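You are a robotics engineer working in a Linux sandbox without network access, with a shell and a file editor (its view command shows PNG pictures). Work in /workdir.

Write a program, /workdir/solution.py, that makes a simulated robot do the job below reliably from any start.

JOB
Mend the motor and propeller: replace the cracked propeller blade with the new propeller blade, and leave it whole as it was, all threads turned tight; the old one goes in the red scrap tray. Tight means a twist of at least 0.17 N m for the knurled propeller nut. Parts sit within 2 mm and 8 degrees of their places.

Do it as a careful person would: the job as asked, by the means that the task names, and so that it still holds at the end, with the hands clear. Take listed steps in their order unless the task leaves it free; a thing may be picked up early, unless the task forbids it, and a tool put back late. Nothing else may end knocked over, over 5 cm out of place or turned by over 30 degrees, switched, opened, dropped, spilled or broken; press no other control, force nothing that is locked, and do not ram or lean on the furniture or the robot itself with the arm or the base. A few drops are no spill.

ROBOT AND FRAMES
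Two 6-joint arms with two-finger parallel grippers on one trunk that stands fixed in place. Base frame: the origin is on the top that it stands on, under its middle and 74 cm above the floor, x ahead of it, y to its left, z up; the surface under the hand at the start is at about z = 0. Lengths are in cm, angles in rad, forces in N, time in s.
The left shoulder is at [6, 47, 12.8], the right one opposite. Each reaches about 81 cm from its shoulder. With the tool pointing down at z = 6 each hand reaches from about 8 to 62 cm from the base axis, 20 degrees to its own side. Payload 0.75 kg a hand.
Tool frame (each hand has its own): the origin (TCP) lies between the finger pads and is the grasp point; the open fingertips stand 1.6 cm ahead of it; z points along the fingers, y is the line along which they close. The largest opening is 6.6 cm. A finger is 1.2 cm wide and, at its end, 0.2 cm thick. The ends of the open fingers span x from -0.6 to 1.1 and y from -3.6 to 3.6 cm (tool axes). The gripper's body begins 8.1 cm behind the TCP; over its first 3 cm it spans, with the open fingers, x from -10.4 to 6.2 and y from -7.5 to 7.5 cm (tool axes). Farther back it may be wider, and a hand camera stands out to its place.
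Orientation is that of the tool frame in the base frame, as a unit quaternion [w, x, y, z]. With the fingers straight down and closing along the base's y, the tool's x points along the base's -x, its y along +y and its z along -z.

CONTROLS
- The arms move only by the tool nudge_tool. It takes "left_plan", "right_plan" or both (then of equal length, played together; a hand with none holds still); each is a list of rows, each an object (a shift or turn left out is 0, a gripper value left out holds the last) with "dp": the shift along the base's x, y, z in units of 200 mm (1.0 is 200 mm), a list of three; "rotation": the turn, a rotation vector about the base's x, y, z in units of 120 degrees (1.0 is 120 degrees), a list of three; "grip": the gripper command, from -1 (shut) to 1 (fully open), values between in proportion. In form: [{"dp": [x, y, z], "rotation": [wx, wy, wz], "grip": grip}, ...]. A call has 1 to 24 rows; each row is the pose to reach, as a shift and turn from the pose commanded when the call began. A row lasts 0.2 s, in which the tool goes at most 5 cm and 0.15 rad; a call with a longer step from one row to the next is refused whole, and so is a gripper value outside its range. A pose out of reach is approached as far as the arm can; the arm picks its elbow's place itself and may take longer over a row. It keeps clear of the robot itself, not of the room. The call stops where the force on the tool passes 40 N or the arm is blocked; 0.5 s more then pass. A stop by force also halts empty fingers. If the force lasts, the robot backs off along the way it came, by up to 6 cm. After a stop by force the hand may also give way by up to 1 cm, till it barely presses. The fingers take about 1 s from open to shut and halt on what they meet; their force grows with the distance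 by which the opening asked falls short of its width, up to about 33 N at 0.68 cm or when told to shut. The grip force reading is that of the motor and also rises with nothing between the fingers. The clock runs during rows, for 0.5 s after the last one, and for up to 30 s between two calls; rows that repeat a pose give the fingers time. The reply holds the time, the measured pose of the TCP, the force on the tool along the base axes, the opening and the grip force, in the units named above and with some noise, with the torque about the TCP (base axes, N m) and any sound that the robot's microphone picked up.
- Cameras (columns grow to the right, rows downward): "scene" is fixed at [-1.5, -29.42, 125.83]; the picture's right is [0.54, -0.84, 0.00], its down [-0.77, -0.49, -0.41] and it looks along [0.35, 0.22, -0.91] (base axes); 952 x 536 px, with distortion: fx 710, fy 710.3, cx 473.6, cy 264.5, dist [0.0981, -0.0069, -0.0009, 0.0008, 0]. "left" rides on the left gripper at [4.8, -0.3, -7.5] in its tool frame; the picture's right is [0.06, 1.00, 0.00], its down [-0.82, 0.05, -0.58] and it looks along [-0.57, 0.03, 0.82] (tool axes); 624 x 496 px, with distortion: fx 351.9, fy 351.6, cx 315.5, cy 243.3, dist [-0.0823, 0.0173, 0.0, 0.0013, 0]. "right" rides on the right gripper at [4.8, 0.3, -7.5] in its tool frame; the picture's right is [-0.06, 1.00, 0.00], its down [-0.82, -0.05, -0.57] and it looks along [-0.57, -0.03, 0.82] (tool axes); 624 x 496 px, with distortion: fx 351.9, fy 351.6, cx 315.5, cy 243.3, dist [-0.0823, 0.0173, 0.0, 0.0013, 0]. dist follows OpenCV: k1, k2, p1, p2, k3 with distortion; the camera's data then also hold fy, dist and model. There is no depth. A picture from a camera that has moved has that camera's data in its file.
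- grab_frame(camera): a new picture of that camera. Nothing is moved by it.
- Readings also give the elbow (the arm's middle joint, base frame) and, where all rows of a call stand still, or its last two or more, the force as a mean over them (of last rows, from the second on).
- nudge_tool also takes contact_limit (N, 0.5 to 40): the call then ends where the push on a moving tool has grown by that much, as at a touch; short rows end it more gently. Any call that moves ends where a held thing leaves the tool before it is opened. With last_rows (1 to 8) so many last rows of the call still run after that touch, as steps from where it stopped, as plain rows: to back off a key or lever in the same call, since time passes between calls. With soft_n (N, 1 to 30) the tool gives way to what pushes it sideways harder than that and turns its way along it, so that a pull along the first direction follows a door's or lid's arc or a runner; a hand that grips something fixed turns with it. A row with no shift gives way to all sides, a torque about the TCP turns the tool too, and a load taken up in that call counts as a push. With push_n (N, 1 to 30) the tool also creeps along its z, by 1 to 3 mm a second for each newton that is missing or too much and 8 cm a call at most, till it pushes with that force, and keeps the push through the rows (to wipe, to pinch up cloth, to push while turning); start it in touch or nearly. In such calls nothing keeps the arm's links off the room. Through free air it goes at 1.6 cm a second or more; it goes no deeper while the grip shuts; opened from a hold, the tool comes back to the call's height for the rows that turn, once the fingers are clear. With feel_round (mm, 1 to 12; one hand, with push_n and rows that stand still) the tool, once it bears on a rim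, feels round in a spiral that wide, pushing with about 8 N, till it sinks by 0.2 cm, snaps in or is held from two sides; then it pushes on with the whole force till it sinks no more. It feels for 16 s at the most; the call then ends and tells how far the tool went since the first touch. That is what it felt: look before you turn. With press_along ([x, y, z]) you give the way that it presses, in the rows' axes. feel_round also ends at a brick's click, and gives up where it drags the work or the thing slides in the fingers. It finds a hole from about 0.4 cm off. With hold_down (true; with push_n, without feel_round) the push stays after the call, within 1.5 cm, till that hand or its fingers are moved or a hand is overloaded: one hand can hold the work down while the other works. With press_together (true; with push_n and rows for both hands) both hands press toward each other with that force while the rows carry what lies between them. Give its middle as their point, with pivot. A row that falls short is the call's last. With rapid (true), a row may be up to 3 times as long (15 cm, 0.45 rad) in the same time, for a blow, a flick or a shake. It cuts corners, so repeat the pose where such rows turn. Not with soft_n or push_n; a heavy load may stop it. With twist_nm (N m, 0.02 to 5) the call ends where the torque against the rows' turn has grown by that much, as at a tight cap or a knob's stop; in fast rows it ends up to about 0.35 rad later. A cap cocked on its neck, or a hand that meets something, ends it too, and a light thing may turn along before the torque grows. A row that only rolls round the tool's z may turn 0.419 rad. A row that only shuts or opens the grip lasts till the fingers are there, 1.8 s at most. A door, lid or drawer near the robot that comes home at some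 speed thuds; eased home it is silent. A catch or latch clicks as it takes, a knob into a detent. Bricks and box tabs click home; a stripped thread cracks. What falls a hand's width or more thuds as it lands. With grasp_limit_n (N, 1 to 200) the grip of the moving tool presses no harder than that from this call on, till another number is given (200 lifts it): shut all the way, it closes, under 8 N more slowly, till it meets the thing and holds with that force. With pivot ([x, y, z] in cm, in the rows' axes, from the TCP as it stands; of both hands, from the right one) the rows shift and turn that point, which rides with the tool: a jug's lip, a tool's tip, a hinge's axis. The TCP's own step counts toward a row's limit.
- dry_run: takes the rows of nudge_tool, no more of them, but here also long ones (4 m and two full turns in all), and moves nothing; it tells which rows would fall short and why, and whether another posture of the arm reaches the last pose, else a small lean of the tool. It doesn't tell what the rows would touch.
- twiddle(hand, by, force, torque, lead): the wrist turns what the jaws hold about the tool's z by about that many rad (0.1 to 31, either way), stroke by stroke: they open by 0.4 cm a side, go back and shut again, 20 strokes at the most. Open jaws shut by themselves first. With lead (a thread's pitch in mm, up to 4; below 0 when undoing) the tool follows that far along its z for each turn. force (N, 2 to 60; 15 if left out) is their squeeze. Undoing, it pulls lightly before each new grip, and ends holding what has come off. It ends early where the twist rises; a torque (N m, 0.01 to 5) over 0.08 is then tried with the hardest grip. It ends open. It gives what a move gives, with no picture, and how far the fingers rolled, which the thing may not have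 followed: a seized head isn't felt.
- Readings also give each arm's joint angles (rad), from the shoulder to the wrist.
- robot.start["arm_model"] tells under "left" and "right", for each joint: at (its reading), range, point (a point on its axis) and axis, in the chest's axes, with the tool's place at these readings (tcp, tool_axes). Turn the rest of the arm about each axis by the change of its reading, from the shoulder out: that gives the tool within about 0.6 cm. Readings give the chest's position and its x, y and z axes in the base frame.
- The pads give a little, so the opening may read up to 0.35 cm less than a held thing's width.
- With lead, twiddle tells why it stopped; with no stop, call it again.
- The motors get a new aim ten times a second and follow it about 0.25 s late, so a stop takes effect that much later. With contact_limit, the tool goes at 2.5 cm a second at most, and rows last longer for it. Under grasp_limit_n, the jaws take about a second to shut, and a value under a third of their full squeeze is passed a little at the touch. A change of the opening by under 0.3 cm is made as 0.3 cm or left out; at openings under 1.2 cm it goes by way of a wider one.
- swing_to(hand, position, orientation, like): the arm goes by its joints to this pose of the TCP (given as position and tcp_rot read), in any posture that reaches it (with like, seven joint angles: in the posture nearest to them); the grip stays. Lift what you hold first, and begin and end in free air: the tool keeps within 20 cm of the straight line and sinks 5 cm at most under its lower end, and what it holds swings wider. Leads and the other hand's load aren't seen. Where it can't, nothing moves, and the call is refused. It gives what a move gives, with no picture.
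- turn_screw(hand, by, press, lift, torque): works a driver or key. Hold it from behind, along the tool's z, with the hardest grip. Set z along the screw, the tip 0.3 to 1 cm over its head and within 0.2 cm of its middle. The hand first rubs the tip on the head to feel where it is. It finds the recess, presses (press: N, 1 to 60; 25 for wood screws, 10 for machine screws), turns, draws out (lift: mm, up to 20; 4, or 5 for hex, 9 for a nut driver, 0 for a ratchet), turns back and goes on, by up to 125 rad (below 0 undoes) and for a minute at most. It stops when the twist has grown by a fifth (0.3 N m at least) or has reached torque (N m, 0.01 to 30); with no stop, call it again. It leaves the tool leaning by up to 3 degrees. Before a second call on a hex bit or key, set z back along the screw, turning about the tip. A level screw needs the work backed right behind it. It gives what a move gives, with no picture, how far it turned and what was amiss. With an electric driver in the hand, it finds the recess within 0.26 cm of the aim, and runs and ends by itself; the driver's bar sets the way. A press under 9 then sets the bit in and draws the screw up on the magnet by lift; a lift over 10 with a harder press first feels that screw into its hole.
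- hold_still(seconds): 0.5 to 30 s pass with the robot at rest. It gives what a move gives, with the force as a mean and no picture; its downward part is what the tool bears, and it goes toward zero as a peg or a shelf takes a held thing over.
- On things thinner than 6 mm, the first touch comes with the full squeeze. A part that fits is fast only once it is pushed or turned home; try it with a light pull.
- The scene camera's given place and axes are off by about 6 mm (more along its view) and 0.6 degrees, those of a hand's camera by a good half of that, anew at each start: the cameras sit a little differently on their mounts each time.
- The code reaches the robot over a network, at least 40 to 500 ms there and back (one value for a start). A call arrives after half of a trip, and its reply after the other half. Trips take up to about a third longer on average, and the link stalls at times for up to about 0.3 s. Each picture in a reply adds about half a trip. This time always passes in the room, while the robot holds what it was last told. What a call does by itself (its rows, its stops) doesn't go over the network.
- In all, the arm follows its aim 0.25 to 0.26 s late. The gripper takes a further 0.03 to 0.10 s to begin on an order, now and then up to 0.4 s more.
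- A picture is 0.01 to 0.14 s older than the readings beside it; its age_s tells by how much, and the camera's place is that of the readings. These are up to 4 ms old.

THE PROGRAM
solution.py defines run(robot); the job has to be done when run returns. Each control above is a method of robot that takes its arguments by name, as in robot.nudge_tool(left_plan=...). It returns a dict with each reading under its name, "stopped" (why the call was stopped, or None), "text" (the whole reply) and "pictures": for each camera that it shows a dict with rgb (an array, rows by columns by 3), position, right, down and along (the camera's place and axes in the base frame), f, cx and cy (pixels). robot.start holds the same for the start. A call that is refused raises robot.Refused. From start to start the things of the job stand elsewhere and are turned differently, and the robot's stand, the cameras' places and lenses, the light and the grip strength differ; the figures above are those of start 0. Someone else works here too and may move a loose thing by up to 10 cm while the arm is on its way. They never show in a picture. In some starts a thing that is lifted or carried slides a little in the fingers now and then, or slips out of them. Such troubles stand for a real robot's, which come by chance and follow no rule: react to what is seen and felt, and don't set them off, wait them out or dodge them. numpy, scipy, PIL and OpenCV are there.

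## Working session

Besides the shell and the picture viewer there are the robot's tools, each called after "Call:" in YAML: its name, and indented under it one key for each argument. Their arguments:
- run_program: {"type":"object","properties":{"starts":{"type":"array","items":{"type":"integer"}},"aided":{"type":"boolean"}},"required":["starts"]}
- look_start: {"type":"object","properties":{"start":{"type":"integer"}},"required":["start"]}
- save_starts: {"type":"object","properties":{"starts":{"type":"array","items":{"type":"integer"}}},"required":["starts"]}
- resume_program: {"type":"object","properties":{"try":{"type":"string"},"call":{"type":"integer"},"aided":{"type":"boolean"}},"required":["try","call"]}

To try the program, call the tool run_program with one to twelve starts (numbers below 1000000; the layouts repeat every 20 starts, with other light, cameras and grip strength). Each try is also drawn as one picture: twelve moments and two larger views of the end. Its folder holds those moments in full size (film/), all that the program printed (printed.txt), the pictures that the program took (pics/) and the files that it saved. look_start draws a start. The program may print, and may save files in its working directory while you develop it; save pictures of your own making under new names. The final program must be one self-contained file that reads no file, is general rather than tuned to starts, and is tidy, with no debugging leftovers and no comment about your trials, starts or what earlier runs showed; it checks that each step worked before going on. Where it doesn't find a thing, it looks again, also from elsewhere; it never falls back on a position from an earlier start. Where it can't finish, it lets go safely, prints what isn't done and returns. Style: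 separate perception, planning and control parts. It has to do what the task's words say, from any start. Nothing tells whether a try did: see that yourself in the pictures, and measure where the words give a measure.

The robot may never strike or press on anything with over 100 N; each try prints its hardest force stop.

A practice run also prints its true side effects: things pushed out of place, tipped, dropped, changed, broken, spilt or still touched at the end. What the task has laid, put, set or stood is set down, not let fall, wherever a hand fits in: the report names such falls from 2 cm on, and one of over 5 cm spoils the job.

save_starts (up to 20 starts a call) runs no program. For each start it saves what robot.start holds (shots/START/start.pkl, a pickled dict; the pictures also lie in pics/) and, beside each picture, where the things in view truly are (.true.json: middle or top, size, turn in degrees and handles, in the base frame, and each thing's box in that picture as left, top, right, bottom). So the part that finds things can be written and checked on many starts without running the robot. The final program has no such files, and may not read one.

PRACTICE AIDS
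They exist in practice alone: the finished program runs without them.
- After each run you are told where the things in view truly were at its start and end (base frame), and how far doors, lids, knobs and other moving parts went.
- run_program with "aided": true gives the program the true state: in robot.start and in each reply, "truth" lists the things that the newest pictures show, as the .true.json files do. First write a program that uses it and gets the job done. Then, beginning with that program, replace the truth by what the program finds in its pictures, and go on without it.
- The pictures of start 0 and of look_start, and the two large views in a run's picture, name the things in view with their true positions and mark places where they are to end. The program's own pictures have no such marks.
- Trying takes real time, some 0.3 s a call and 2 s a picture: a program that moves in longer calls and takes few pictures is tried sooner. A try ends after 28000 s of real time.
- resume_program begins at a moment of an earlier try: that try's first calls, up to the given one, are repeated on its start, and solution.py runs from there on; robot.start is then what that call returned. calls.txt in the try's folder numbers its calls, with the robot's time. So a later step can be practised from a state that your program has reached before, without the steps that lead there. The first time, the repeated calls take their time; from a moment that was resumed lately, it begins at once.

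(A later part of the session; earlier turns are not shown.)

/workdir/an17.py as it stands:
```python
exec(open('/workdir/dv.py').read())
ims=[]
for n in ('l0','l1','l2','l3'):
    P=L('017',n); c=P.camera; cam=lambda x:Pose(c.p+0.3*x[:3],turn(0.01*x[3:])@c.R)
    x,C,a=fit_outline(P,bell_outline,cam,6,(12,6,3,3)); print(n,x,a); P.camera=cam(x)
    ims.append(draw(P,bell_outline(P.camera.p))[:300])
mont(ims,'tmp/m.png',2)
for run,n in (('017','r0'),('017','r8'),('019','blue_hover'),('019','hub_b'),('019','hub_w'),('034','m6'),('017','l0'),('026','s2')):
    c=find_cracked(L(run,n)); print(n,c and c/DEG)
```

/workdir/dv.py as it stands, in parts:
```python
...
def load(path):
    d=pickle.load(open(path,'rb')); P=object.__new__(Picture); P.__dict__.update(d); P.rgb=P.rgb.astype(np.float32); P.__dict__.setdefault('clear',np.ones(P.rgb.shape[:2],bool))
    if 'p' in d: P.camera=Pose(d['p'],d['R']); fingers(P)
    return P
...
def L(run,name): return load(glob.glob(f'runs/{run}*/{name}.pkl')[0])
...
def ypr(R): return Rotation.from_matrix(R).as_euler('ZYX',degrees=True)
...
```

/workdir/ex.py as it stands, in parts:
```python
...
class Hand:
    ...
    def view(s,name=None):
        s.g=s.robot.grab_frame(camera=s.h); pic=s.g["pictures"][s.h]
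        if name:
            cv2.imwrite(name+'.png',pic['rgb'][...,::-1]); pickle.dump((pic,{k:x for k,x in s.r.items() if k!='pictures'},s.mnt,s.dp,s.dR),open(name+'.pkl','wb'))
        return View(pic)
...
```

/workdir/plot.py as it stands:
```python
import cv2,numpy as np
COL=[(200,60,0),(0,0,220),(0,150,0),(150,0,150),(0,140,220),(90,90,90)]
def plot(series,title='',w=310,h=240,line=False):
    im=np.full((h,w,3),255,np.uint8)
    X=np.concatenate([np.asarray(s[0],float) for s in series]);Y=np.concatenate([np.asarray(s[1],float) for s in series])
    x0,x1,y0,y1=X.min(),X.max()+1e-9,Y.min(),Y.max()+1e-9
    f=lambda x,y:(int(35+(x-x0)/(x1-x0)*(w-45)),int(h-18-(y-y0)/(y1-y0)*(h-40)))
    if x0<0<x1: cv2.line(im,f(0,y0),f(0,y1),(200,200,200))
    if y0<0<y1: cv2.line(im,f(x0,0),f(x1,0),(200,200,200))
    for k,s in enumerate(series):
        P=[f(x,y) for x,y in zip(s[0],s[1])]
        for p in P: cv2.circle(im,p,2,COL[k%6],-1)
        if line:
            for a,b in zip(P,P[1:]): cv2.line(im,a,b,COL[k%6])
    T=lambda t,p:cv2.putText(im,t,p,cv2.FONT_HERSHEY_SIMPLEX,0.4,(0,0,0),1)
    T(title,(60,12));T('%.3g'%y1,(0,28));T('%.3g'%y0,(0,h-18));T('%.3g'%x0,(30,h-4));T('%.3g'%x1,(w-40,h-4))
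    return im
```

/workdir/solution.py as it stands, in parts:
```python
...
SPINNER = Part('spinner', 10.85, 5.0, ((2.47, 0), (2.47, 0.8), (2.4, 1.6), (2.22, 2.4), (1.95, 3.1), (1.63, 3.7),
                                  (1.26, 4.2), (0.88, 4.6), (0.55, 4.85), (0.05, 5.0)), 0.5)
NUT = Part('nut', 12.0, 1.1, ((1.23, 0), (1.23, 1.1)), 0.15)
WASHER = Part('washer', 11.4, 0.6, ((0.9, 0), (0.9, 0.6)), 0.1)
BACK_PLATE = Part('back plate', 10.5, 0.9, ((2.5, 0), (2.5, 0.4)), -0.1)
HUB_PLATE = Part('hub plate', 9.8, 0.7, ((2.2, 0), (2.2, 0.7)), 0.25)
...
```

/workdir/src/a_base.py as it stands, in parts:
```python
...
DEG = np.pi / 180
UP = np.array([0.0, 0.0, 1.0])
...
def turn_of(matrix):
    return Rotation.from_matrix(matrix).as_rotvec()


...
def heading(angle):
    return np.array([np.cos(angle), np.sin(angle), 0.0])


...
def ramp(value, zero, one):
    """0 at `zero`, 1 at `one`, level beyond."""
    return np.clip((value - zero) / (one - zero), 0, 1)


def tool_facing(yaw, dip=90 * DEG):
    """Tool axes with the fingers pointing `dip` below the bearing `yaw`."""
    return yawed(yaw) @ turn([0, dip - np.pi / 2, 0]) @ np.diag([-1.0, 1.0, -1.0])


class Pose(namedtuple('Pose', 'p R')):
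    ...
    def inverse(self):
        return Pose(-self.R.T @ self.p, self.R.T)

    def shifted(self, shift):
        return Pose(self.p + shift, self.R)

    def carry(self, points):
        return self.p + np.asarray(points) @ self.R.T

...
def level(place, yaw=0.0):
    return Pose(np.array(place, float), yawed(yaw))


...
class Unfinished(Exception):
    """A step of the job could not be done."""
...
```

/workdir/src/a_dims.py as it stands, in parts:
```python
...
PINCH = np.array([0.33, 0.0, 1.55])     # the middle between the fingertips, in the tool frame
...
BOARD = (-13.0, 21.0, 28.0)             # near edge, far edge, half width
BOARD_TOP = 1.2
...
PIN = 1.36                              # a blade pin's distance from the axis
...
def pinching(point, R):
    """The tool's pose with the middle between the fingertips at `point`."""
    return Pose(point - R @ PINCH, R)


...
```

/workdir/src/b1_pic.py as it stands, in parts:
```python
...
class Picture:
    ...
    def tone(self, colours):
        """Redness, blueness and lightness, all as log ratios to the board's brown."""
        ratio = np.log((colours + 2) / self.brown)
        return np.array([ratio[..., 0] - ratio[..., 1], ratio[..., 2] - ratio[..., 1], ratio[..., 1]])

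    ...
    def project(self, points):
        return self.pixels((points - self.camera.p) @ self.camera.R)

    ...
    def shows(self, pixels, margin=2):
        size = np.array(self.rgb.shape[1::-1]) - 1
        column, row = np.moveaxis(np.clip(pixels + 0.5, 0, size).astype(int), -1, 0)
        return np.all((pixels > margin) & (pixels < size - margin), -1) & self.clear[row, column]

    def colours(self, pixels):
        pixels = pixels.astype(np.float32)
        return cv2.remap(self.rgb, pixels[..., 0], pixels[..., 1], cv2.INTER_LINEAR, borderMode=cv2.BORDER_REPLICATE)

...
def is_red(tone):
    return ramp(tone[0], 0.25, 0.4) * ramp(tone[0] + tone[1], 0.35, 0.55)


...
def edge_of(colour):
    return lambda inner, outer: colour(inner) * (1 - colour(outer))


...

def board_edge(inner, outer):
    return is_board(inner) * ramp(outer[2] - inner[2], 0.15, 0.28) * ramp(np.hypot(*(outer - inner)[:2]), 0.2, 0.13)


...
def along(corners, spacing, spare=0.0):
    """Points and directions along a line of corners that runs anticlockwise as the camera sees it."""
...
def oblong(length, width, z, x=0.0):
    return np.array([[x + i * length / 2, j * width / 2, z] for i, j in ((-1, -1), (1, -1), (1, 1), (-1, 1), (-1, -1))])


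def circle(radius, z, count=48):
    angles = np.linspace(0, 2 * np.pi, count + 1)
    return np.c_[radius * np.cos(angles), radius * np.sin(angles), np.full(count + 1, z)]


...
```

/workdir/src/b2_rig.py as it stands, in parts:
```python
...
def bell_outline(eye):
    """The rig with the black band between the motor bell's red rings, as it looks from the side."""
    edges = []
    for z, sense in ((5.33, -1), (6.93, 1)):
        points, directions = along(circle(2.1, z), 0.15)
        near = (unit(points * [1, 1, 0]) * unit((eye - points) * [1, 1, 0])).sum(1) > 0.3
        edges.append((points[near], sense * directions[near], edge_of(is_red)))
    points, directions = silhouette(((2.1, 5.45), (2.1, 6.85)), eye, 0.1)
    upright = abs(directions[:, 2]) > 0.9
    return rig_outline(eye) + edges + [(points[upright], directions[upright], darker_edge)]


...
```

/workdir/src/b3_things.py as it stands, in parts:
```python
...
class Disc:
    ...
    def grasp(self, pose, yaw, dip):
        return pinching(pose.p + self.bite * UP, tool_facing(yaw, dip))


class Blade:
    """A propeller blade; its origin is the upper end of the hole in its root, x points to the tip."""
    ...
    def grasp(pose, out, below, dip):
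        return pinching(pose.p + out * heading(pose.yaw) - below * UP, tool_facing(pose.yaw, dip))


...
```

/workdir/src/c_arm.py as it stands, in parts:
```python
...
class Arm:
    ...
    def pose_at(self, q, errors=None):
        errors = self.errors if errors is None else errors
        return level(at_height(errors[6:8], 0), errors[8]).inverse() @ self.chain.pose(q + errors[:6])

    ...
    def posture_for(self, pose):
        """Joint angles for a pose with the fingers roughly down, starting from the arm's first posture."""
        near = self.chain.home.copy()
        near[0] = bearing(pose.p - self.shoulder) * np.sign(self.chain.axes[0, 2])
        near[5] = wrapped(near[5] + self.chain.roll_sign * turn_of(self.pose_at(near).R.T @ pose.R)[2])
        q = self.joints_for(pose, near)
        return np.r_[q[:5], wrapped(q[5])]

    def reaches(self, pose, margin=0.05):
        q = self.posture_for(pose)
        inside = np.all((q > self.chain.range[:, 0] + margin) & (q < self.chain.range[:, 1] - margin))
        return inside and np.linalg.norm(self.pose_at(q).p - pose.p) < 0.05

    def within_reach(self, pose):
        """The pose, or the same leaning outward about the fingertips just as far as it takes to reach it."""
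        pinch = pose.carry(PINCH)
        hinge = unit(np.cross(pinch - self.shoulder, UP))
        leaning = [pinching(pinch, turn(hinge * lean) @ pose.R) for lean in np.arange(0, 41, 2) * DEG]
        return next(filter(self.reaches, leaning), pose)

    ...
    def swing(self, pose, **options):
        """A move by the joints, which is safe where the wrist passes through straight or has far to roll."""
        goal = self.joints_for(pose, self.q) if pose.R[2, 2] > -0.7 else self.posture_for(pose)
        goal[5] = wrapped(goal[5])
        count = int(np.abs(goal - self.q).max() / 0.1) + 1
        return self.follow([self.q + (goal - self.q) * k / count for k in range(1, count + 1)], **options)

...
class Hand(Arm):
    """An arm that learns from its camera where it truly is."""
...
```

View /workdir/tmp/m.png

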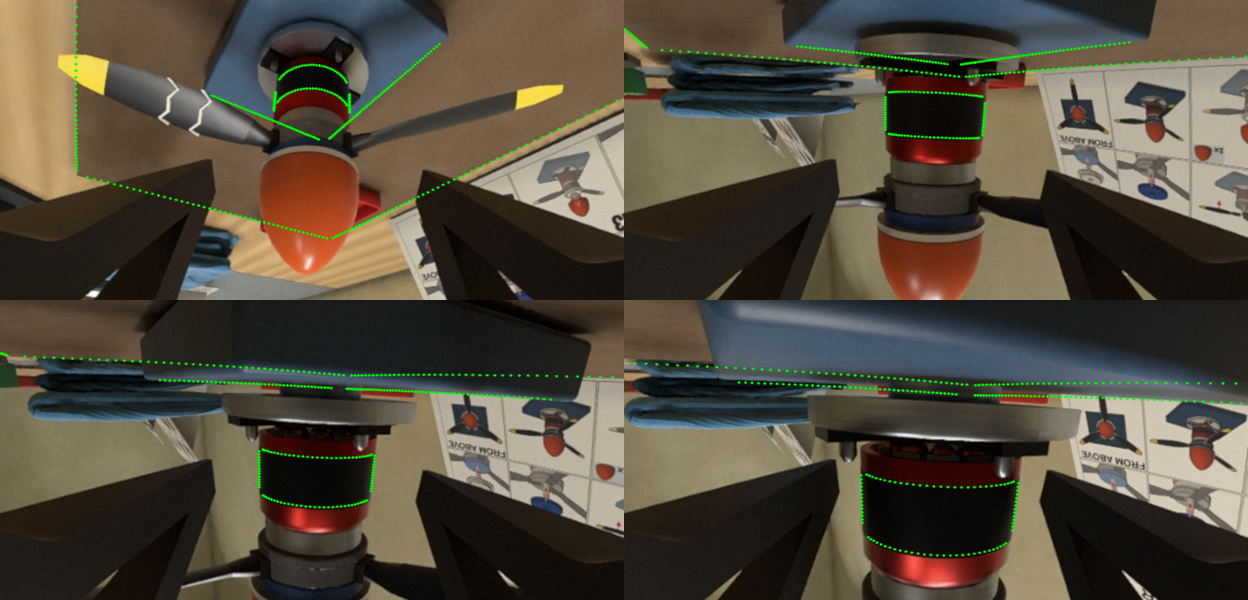

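```bash
cd /workdir && python3 - <<'E'
s=open('src/b2_rig.py').read()
s=s.replace("sense * directions[near], edge_of(is_red)))","sense * directions[near], red_edge))")
open('src/b2_rig.py','w').write(s)
s=open('src/b1_pic.py').read()
s=s.replace('''def board_edge(''','''def red_edge(inner, outer):
    return is_red(inner) * ramp(inner[0] + inner[2] - outer[0] - outer[2], 0.2, 0.6)


def board_edge(''')
open('src/b1_pic.py','w').write(s)
E
python3 an17.py | head -4
cat > src/b4_plan.py <<'E'
# ---------------------------------------------------------------------------
# Planning
# ---------------------------------------------------------------------------
def hand_body(width):
    """Points, in the tool frame, on the outside of a hand with this opening."""
    fingers = [[x, side * (width / 2 + out), z] for side in (1, -1)
               for z, thickness, ends in ((1.6, 0.3, (-0.2, 0.9)), (0.0, 0.9, (-0.7, 1.2)), (-2.5, 2.0, (-1.6, 1.6)),
                                          (-6.0, 4.2, (-2.0, 2.0)))
               for x in ends for out in (0, thickness)]
    palm = [[x, y, -8.1] for x in np.linspace(-11, 6.2, 8) for y in np.linspace(-7.5, 7.5, 7) if abs(y) < 4 or abs(x) < 4.5]
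    return np.array(fingers + palm)


def best_of(options, merit, fit):
    """The option of the highest merit among those that are fit."""
    for option in sorted(options, key=merit, reverse=True):
        if fit(option):
            return option
    raise Unfinished('there is no room for the hand')


class Layout:
    """What stands where, and the places and ways that follow from it."""

    def __init__(self):
        self.slot = np.pi           # bearing of the blade that is to be replaced
        self.motor_top = SPINNER.seat + SPINNER.height
        self.places = {}            # poses of the things that lie on the board

    def obstacles(self, ignore=None):
        """Points on the upper outlines of all that stands on the board."""
        blades = [level(PIN * heading(angle) + 9.9 * UP, angle).carry(NEW_BLADE.body)
                  for angle in self.slot + np.array([0, 120, 240]) * DEG]
        rig = [along(oblong(10, 12, 3.2), 1.0)[0], circle(2.5, self.motor_top - 1.5, 12), [self.motor_top * UP]]
        return np.vstack(rig + blades + [pose.carry(thing.body) for thing, pose in self.places.items() if thing is not ignore])

    def room(self, points, obstacles, above=0.8):
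        """The least level distance from the points to an obstacle that they do not clear by `above`."""
        gaps = np.linalg.norm(points[:, None, :2] - obstacles[:, :2], axis=2)
        return np.where(points[:, None, 2] < obstacles[:, 2] + above, gaps, 99).min()

    def route(self, hand, goal, load):
        """The lowest pair of poses, over the hand and over the goal, between which the hand can swing."""
        obstacles, body = self.obstacles(), np.vstack([hand_body(hand.width), load])
        for height in np.arange(5, self.motor_top + 5):
            ends = [hand.within_reach(pose.shifted(max(height - pose.carry(PINCH)[2], 0) * UP)) for pose in (hand.pose, goal)]
            first, last = map(hand.posture_for, ends)
            way = (hand.pose_at(first + share * (last - first)) for share in np.linspace(0.05, 0.95, 19))
            if all(self.room(pose.carry(body), obstacles, 1.3) > 2.5 for pose in way):
                break
        return ends

    def grasp_for(self, hand, part, pose, yaw, dip):
        """A grasp on a lying part with room for the fingers, turned as little as may be from this yaw."""
        obstacles, body = self.obstacles(part), hand_body(part.opening)
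        merit = lambda turned: min(self.room(part.grasp(pose, yaw + turned, dip).carry(body), obstacles), 1.2) - 0.1 * abs(turned)
        turned = best_of(np.arange(-180, 180, 15) * DEG, merit,
                         lambda turned: hand.reaches(part.grasp(pose, yaw + turned, dip)))
        return yaw + turned

    def parking(self, hand, part, yaw, dip):
        """A free place for a part on the right of the motor; those that are needed last lie farthest off."""
        obstacles, body = self.obstacles(part), hand_body(part.opening)
        places = [level([x, y, BOARD_TOP]) for x in np.arange(BOARD[0] + part.radius + 1.5, 10)
                  for y in np.arange(part.radius + 1.5 - BOARD[2], -9)]

        def merit(pose):
            fingers = self.room(part.grasp(pose, yaw, dip).carry(body), obstacles)
            beside = self.room(pose.carry(part.body) - 3 * UP, obstacles)
            return min(fingers, beside - 0.5, 2.0) - 0.01 * np.linalg.norm(pose.p[:2] - [BOARD[0], -BOARD[2]])
        return best_of(places, merit, lambda pose: hand.reaches(part.grasp(pose, yaw, dip)))

    def scrapping(self, hand, held):
        """The tool's pose at which the held blade lies in the tray."""
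        tray, obstacles, body = self.places[TRAY], self.obstacles(), hand_body(OLD_BLADE.opening)
        tools = [tray @ level(np.zeros(3), end) @ level([shift - 4.8, side, TRAY.FLOOR + OLD_BLADE.origin], slant) @ held.inverse()
                 for end in (0, np.pi) for shift in (-0.6, 0, 0.6) for side in (-1, 0, 1) for slant in (-0.1, 0, 0.1)]

        def merit(tool):
            tool, leaning = hand.within_reach(tool), tool
            room = self.room(tool.carry(np.vstack([body, held.carry(OLD_BLADE.body)])), obstacles)
            return min(room, 1.3) - 3 * np.linalg.norm(turn_of(tool.R @ leaning.R.T)) - 0.01 * np.linalg.norm(tool.p - hand.shoulder)
        return hand.within_reach(best_of(tools, merit, lambda tool: hand.reaches(hand.within_reach(tool))))

    def hand_over(self, giver, given, taker, taken):
        """A pose for the new blade on the board that both hands reach; given and taken yield their grasps on it."""
        obstacles, body = self.obstacles(NEW_BLADE), hand_body(NEW_BLADE.opening)
        poses = [level([x, y, BOARD_TOP + NEW_BLADE.origin], yaw * DEG) for x in np.arange(-11.5, -6) for y in np.arange(-2, 12)
                 for yaw in (-90, -80)]

        def merit(pose):
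            points = np.vstack([given(pose).carry(body), taken(pose).carry(body), pose.carry(NEW_BLADE.body)])
            return min(self.room(points, obstacles), 2.0) - 0.02 * np.linalg.norm(pose.p[:2] - [-9.5, 3])
        return best_of(poses, merit, lambda pose: giver.reaches(given(pose), 0.15) and taker.reaches(taken(pose), 0.15))

    def stations(self, hand, guess):
        """Poses from which the hand's camera sees the board, those that show `guess` first."""
        views = []
        for yaw in (0, np.pi / 2, -np.pi / 2, np.pi):
            for x in np.arange(-16, 21, 6):
                for y in np.arange(-30, 31, 7.5):
                    views.append((np.array([x, y, 0]), yaw))
        order = lambda view: np.linalg.norm(view[0][:2] - guess[:2])
        used = []
        for place, yaw in sorted(views, key=order):
            pose = pinching(place - 4 * heading(yaw) + (self.motor_top + 3) * UP, tool_facing(yaw))
            if all(np.linalg.norm(place - other) > 8 for other in used) and hand.reaches(pose):
                used.append(place)
                yield pose


E
cat > an18.py <<'E'
exec(open('/workdir/dv.py').read())
import time
class FR:
    def __init__(s,st): s.start=st
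for s in (0,1,4,5,7,12,13,15):
    st=pickle.load(open(f'shots/{s}/start.pkl','rb')); T=json.load(open(glob.glob(f'shots/{s}/pics/*scene*.true.json')[0]))
    T=T if isinstance(T,list) else T.get('things',T)
    ax=[t for t in T if t['name']=='motor stand'][0]['centre']; tr=[t for t in T if 'tray' in t['name'] and 'centre' in t][0]
    Lh,R=Hand(FR(st),'left'),Hand(FR(st),'right')
    for h in (Lh,R): h.errors[6:8]=ax[:2]
    lay=Layout(); lay.places[TRAY]=level([tr['centre'][0]-ax[0],tr['centre'][1]-ax[1],1.2],tr['yaw']*DEG); lay.motor_top=13.1
    t0=time.time(); o=f'{s} tray {lay.places[TRAY].p[:2]} {tr["yaw"]}'
    for part,yaw,dip in ((SPINNER,60,90),(NUT,60,90),(WASHER,180,100),(BACK_PLATE,180,100),(HUB_PLATE,180,100)):
        p=lay.parking(R,part,yaw*DEG,dip*DEG); room=lay.room(part.grasp(p,yaw*DEG,dip*DEG).carry(hand_body(part.opening)),lay.obstacles()); lay.places[part]=p
        o+=f' | {p.p[0]:.1f},{p.p[1]:.1f} ({room:.1f})'
    print(o,f'{time.time()-t0:.1f}s'); t0=time.time()
    held=Blade.grasp(level([0,0,0]),1.49,0.8,96*DEG).inverse()
    tool=lay.scrapping(R,held); b=lay.places[TRAY].inverse()@tool@held
    print('    scrap',b.p,ypr(b.R),'room',round(lay.room(tool.carry(hand_body(2.8)),lay.obstacles()),2),R.posture_for(tool)/DEG,f'{time.time()-t0:.1f}s',end=' '); t0=time.time()
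    h=lay.hand_over(Lh,lambda p:Blade.grasp(p,.33,.52,92*DEG),R,lambda p:Blade.grasp(p,.58,.42,104*DEG)); print('over',h.p,h.yaw/DEG,f'{time.time()-t0:.1f}s')
E
python3 an18.py
```

```text
l0 [ 0.1  -0.29  0.17  0.09  0.21  0.07] [0.72 0.53 0.77 1.   0.68]
l1 [-0.25  0.05  0.22  0.25  0.2   0.27] [0.39 0.45 1.   0.   1.  ]
l2 [-0.05  0.01  0.16  0.16  0.35 -0.19] [0.06 0.1  1.   0.   1.  ]
l3 [ 0.39 -0.84  0.68  0.68  0.15 -0.05] [0.11 0.   1.   0.   1.  ]
0 tray [ 12.5 -19. ] -90.0 | -9.0,-24.0 (11.6) | -9.3,-17.3 (2.1) | -1.6,-25.6 (2.3) | -2.0,-18.0 (2.1) | 3.7,-24.3 (2.5) 1.7s
    scrap [ 5.4  -0.    1.27] [-174.27    0.      0.  ] room 1.69 [ 32.79  28.61  87.59  -5.87  66.66 -60.52] 0.2s over [-9.5   6.    2.07] -80.0 0.4s
1 tray [  2.6 -12.4] 7.0 | -9.0,-24.0 (7.5) | -9.3,-17.3 (2.1) | -1.6,-25.6 (2.3) | 4.0,-24.0 (3.1) | -9.3,-10.3 (1.8) 1.2s
    scrap [-4.2  -1.    1.27] [0. 0. 0.] room 0.82 [ 42.49  18.17 105.     3.97  61.82  33.41] 0.1s over [-9.5   6.    2.07] -80.0 0.3s
4 tray [  2.5 -14.2] -162.0 | -9.0,-24.0 (5.2) | -9.3,-17.3 (2.1) | -1.6,-25.6 (2.3) | 7.0,-24.0 (2.1) | -9.3,-10.3 (1.8) 1.0s
    scrap [5.4  0.   1.27] [174.27   0.     0.  ] room 1.69 [ 47.07  20.56 101.13   3.86  63.33  32.86] 0.1s over [-9.5   6.    2.07] -80.0 0.2s
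5 tray [12.8 -4.8] 89.0 | -9.0,-24.0 (11.6) | -9.3,-17.3 (2.1) | -1.6,-25.6 (2.3) | -2.0,-18.0 (2.1) | 3.7,-24.3 (2.5) 1.0s
    scrap [-4.8  -0.    1.27] [-5.73  0.    0.  ] room 1.38 [ 44.83  50.57  47.54  -3.76  86.64 -38.12] 0.1s over [-9.5   6.    2.07] -80.0 0.2s
7 tray [  3.8 -13.3] 4.0 | -9.0,-24.0 (7.3) | -9.3,-17.3 (2.1) | -1.6,-25.6 (2.3) | 4.0,-24.0 (2.2) | -9.3,-10.3 (1.8) 1.2s
    scrap [-5.4  -1.    1.27] [5.73 0.   0.  ] room 1.05 [46.91 23.02 97.09  4.03 64.76 35.26] 0.2s over [-9.5   6.    2.07] -80.0 0.3s
12 tray [14.  -0.7] 105.0 | -9.0,-24.0 (11.6) | -9.3,-17.3 (2.1) | -1.6,-25.6 (2.3) | -2.0,-18.0 (2.1) | 3.7,-24.3 (2.5) 1.1s
    scrap [-5.4  -0.    1.27] [5.73 0.   0.  ] room 1.69 [ 46.65  66.67  15.97  -5.52  99.96 -64.95] 1.4s over [-9.5   6.    2.07] -80.0 0.4s
13 tray [13.4 -0.1] 61.0 | -9.0,-24.0 (11.6) | -9.3,-17.3 (2.1) | -1.6,-25.6 (2.3) | -2.0,-18.0 (2.1) | 3.7,-24.3 (2.5) 1.7s
    scrap [-5.4   0.    1.27] [5.73 0.   0.  ] room 1.69 [ 48.41  63.07  23.18  -1.92  99.49 -18.59] 1.7s over [-9.5   6.    2.07] -80.0 0.3s
15 tray [  5.  -13.4] 177.0 | -9.0,-24.0 (8.3) | -9.3,-17.3 (2.1) | -1.6,-25.6 (2.3) | 4.0,-24.0 (2.2) | -7.3,-10.3 (1.8) 1.5s
    scrap [-5.4  -0.    1.27] [-5.73  0.    0.  ] room 1.12 [  44.2    28.65   87.52   -5.55   60.29 -124.5 ] 0.1s over [-9.5   6.    2.07] -80.0 0.3s
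```

```bash
cd /workdir && cat > an17.py <<'E'
exec(open('/workdir/dv.py').read())
P=L('017','l2'); print(P.brown)
for z in np.arange(6.6,7.4,0.1):
    u=P.project((2.1*heading(120*DEG)+z*UP)[None,None]); c=P.colours(u); print(z.round(1),c[0,0],P.tone(c)[:,0,0],P.shows(u))
E
python3 an17.py
```

```text
[95.05 82.93 61.31]
6.6 [8.54 5.66 5.63] [ 0.18  0.3  -2.38] [[ True]]
6.7 [8.2  6.31 5.21] [ 0.07  0.16 -2.3 ] [[ True]]
6.8 [8.02 7.06 6.03] [-0.04  0.18 -2.21] [[ True]]
6.9 [10.47  8.47  6.  ] [ 0.04  0.03 -2.07] [[ True]]
7.0 [58.96 13.1   8.32] [ 1.26 -0.08 -1.7 ] [[ True]]
7.1 [115.56  24.84  18.33] [ 1.34  0.02 -1.13] [[ True]]
7.2 [125.79  28.5   19.86] [ 1.3  -0.03 -1.  ] [[ True]]
7.3 [138.25  32.69  26.12] [ 1.26  0.09 -0.87] [[ True]]
7.4 [148.38  35.25  28.44] [ 1.26  0.1  -0.8 ] [[ True]]
```

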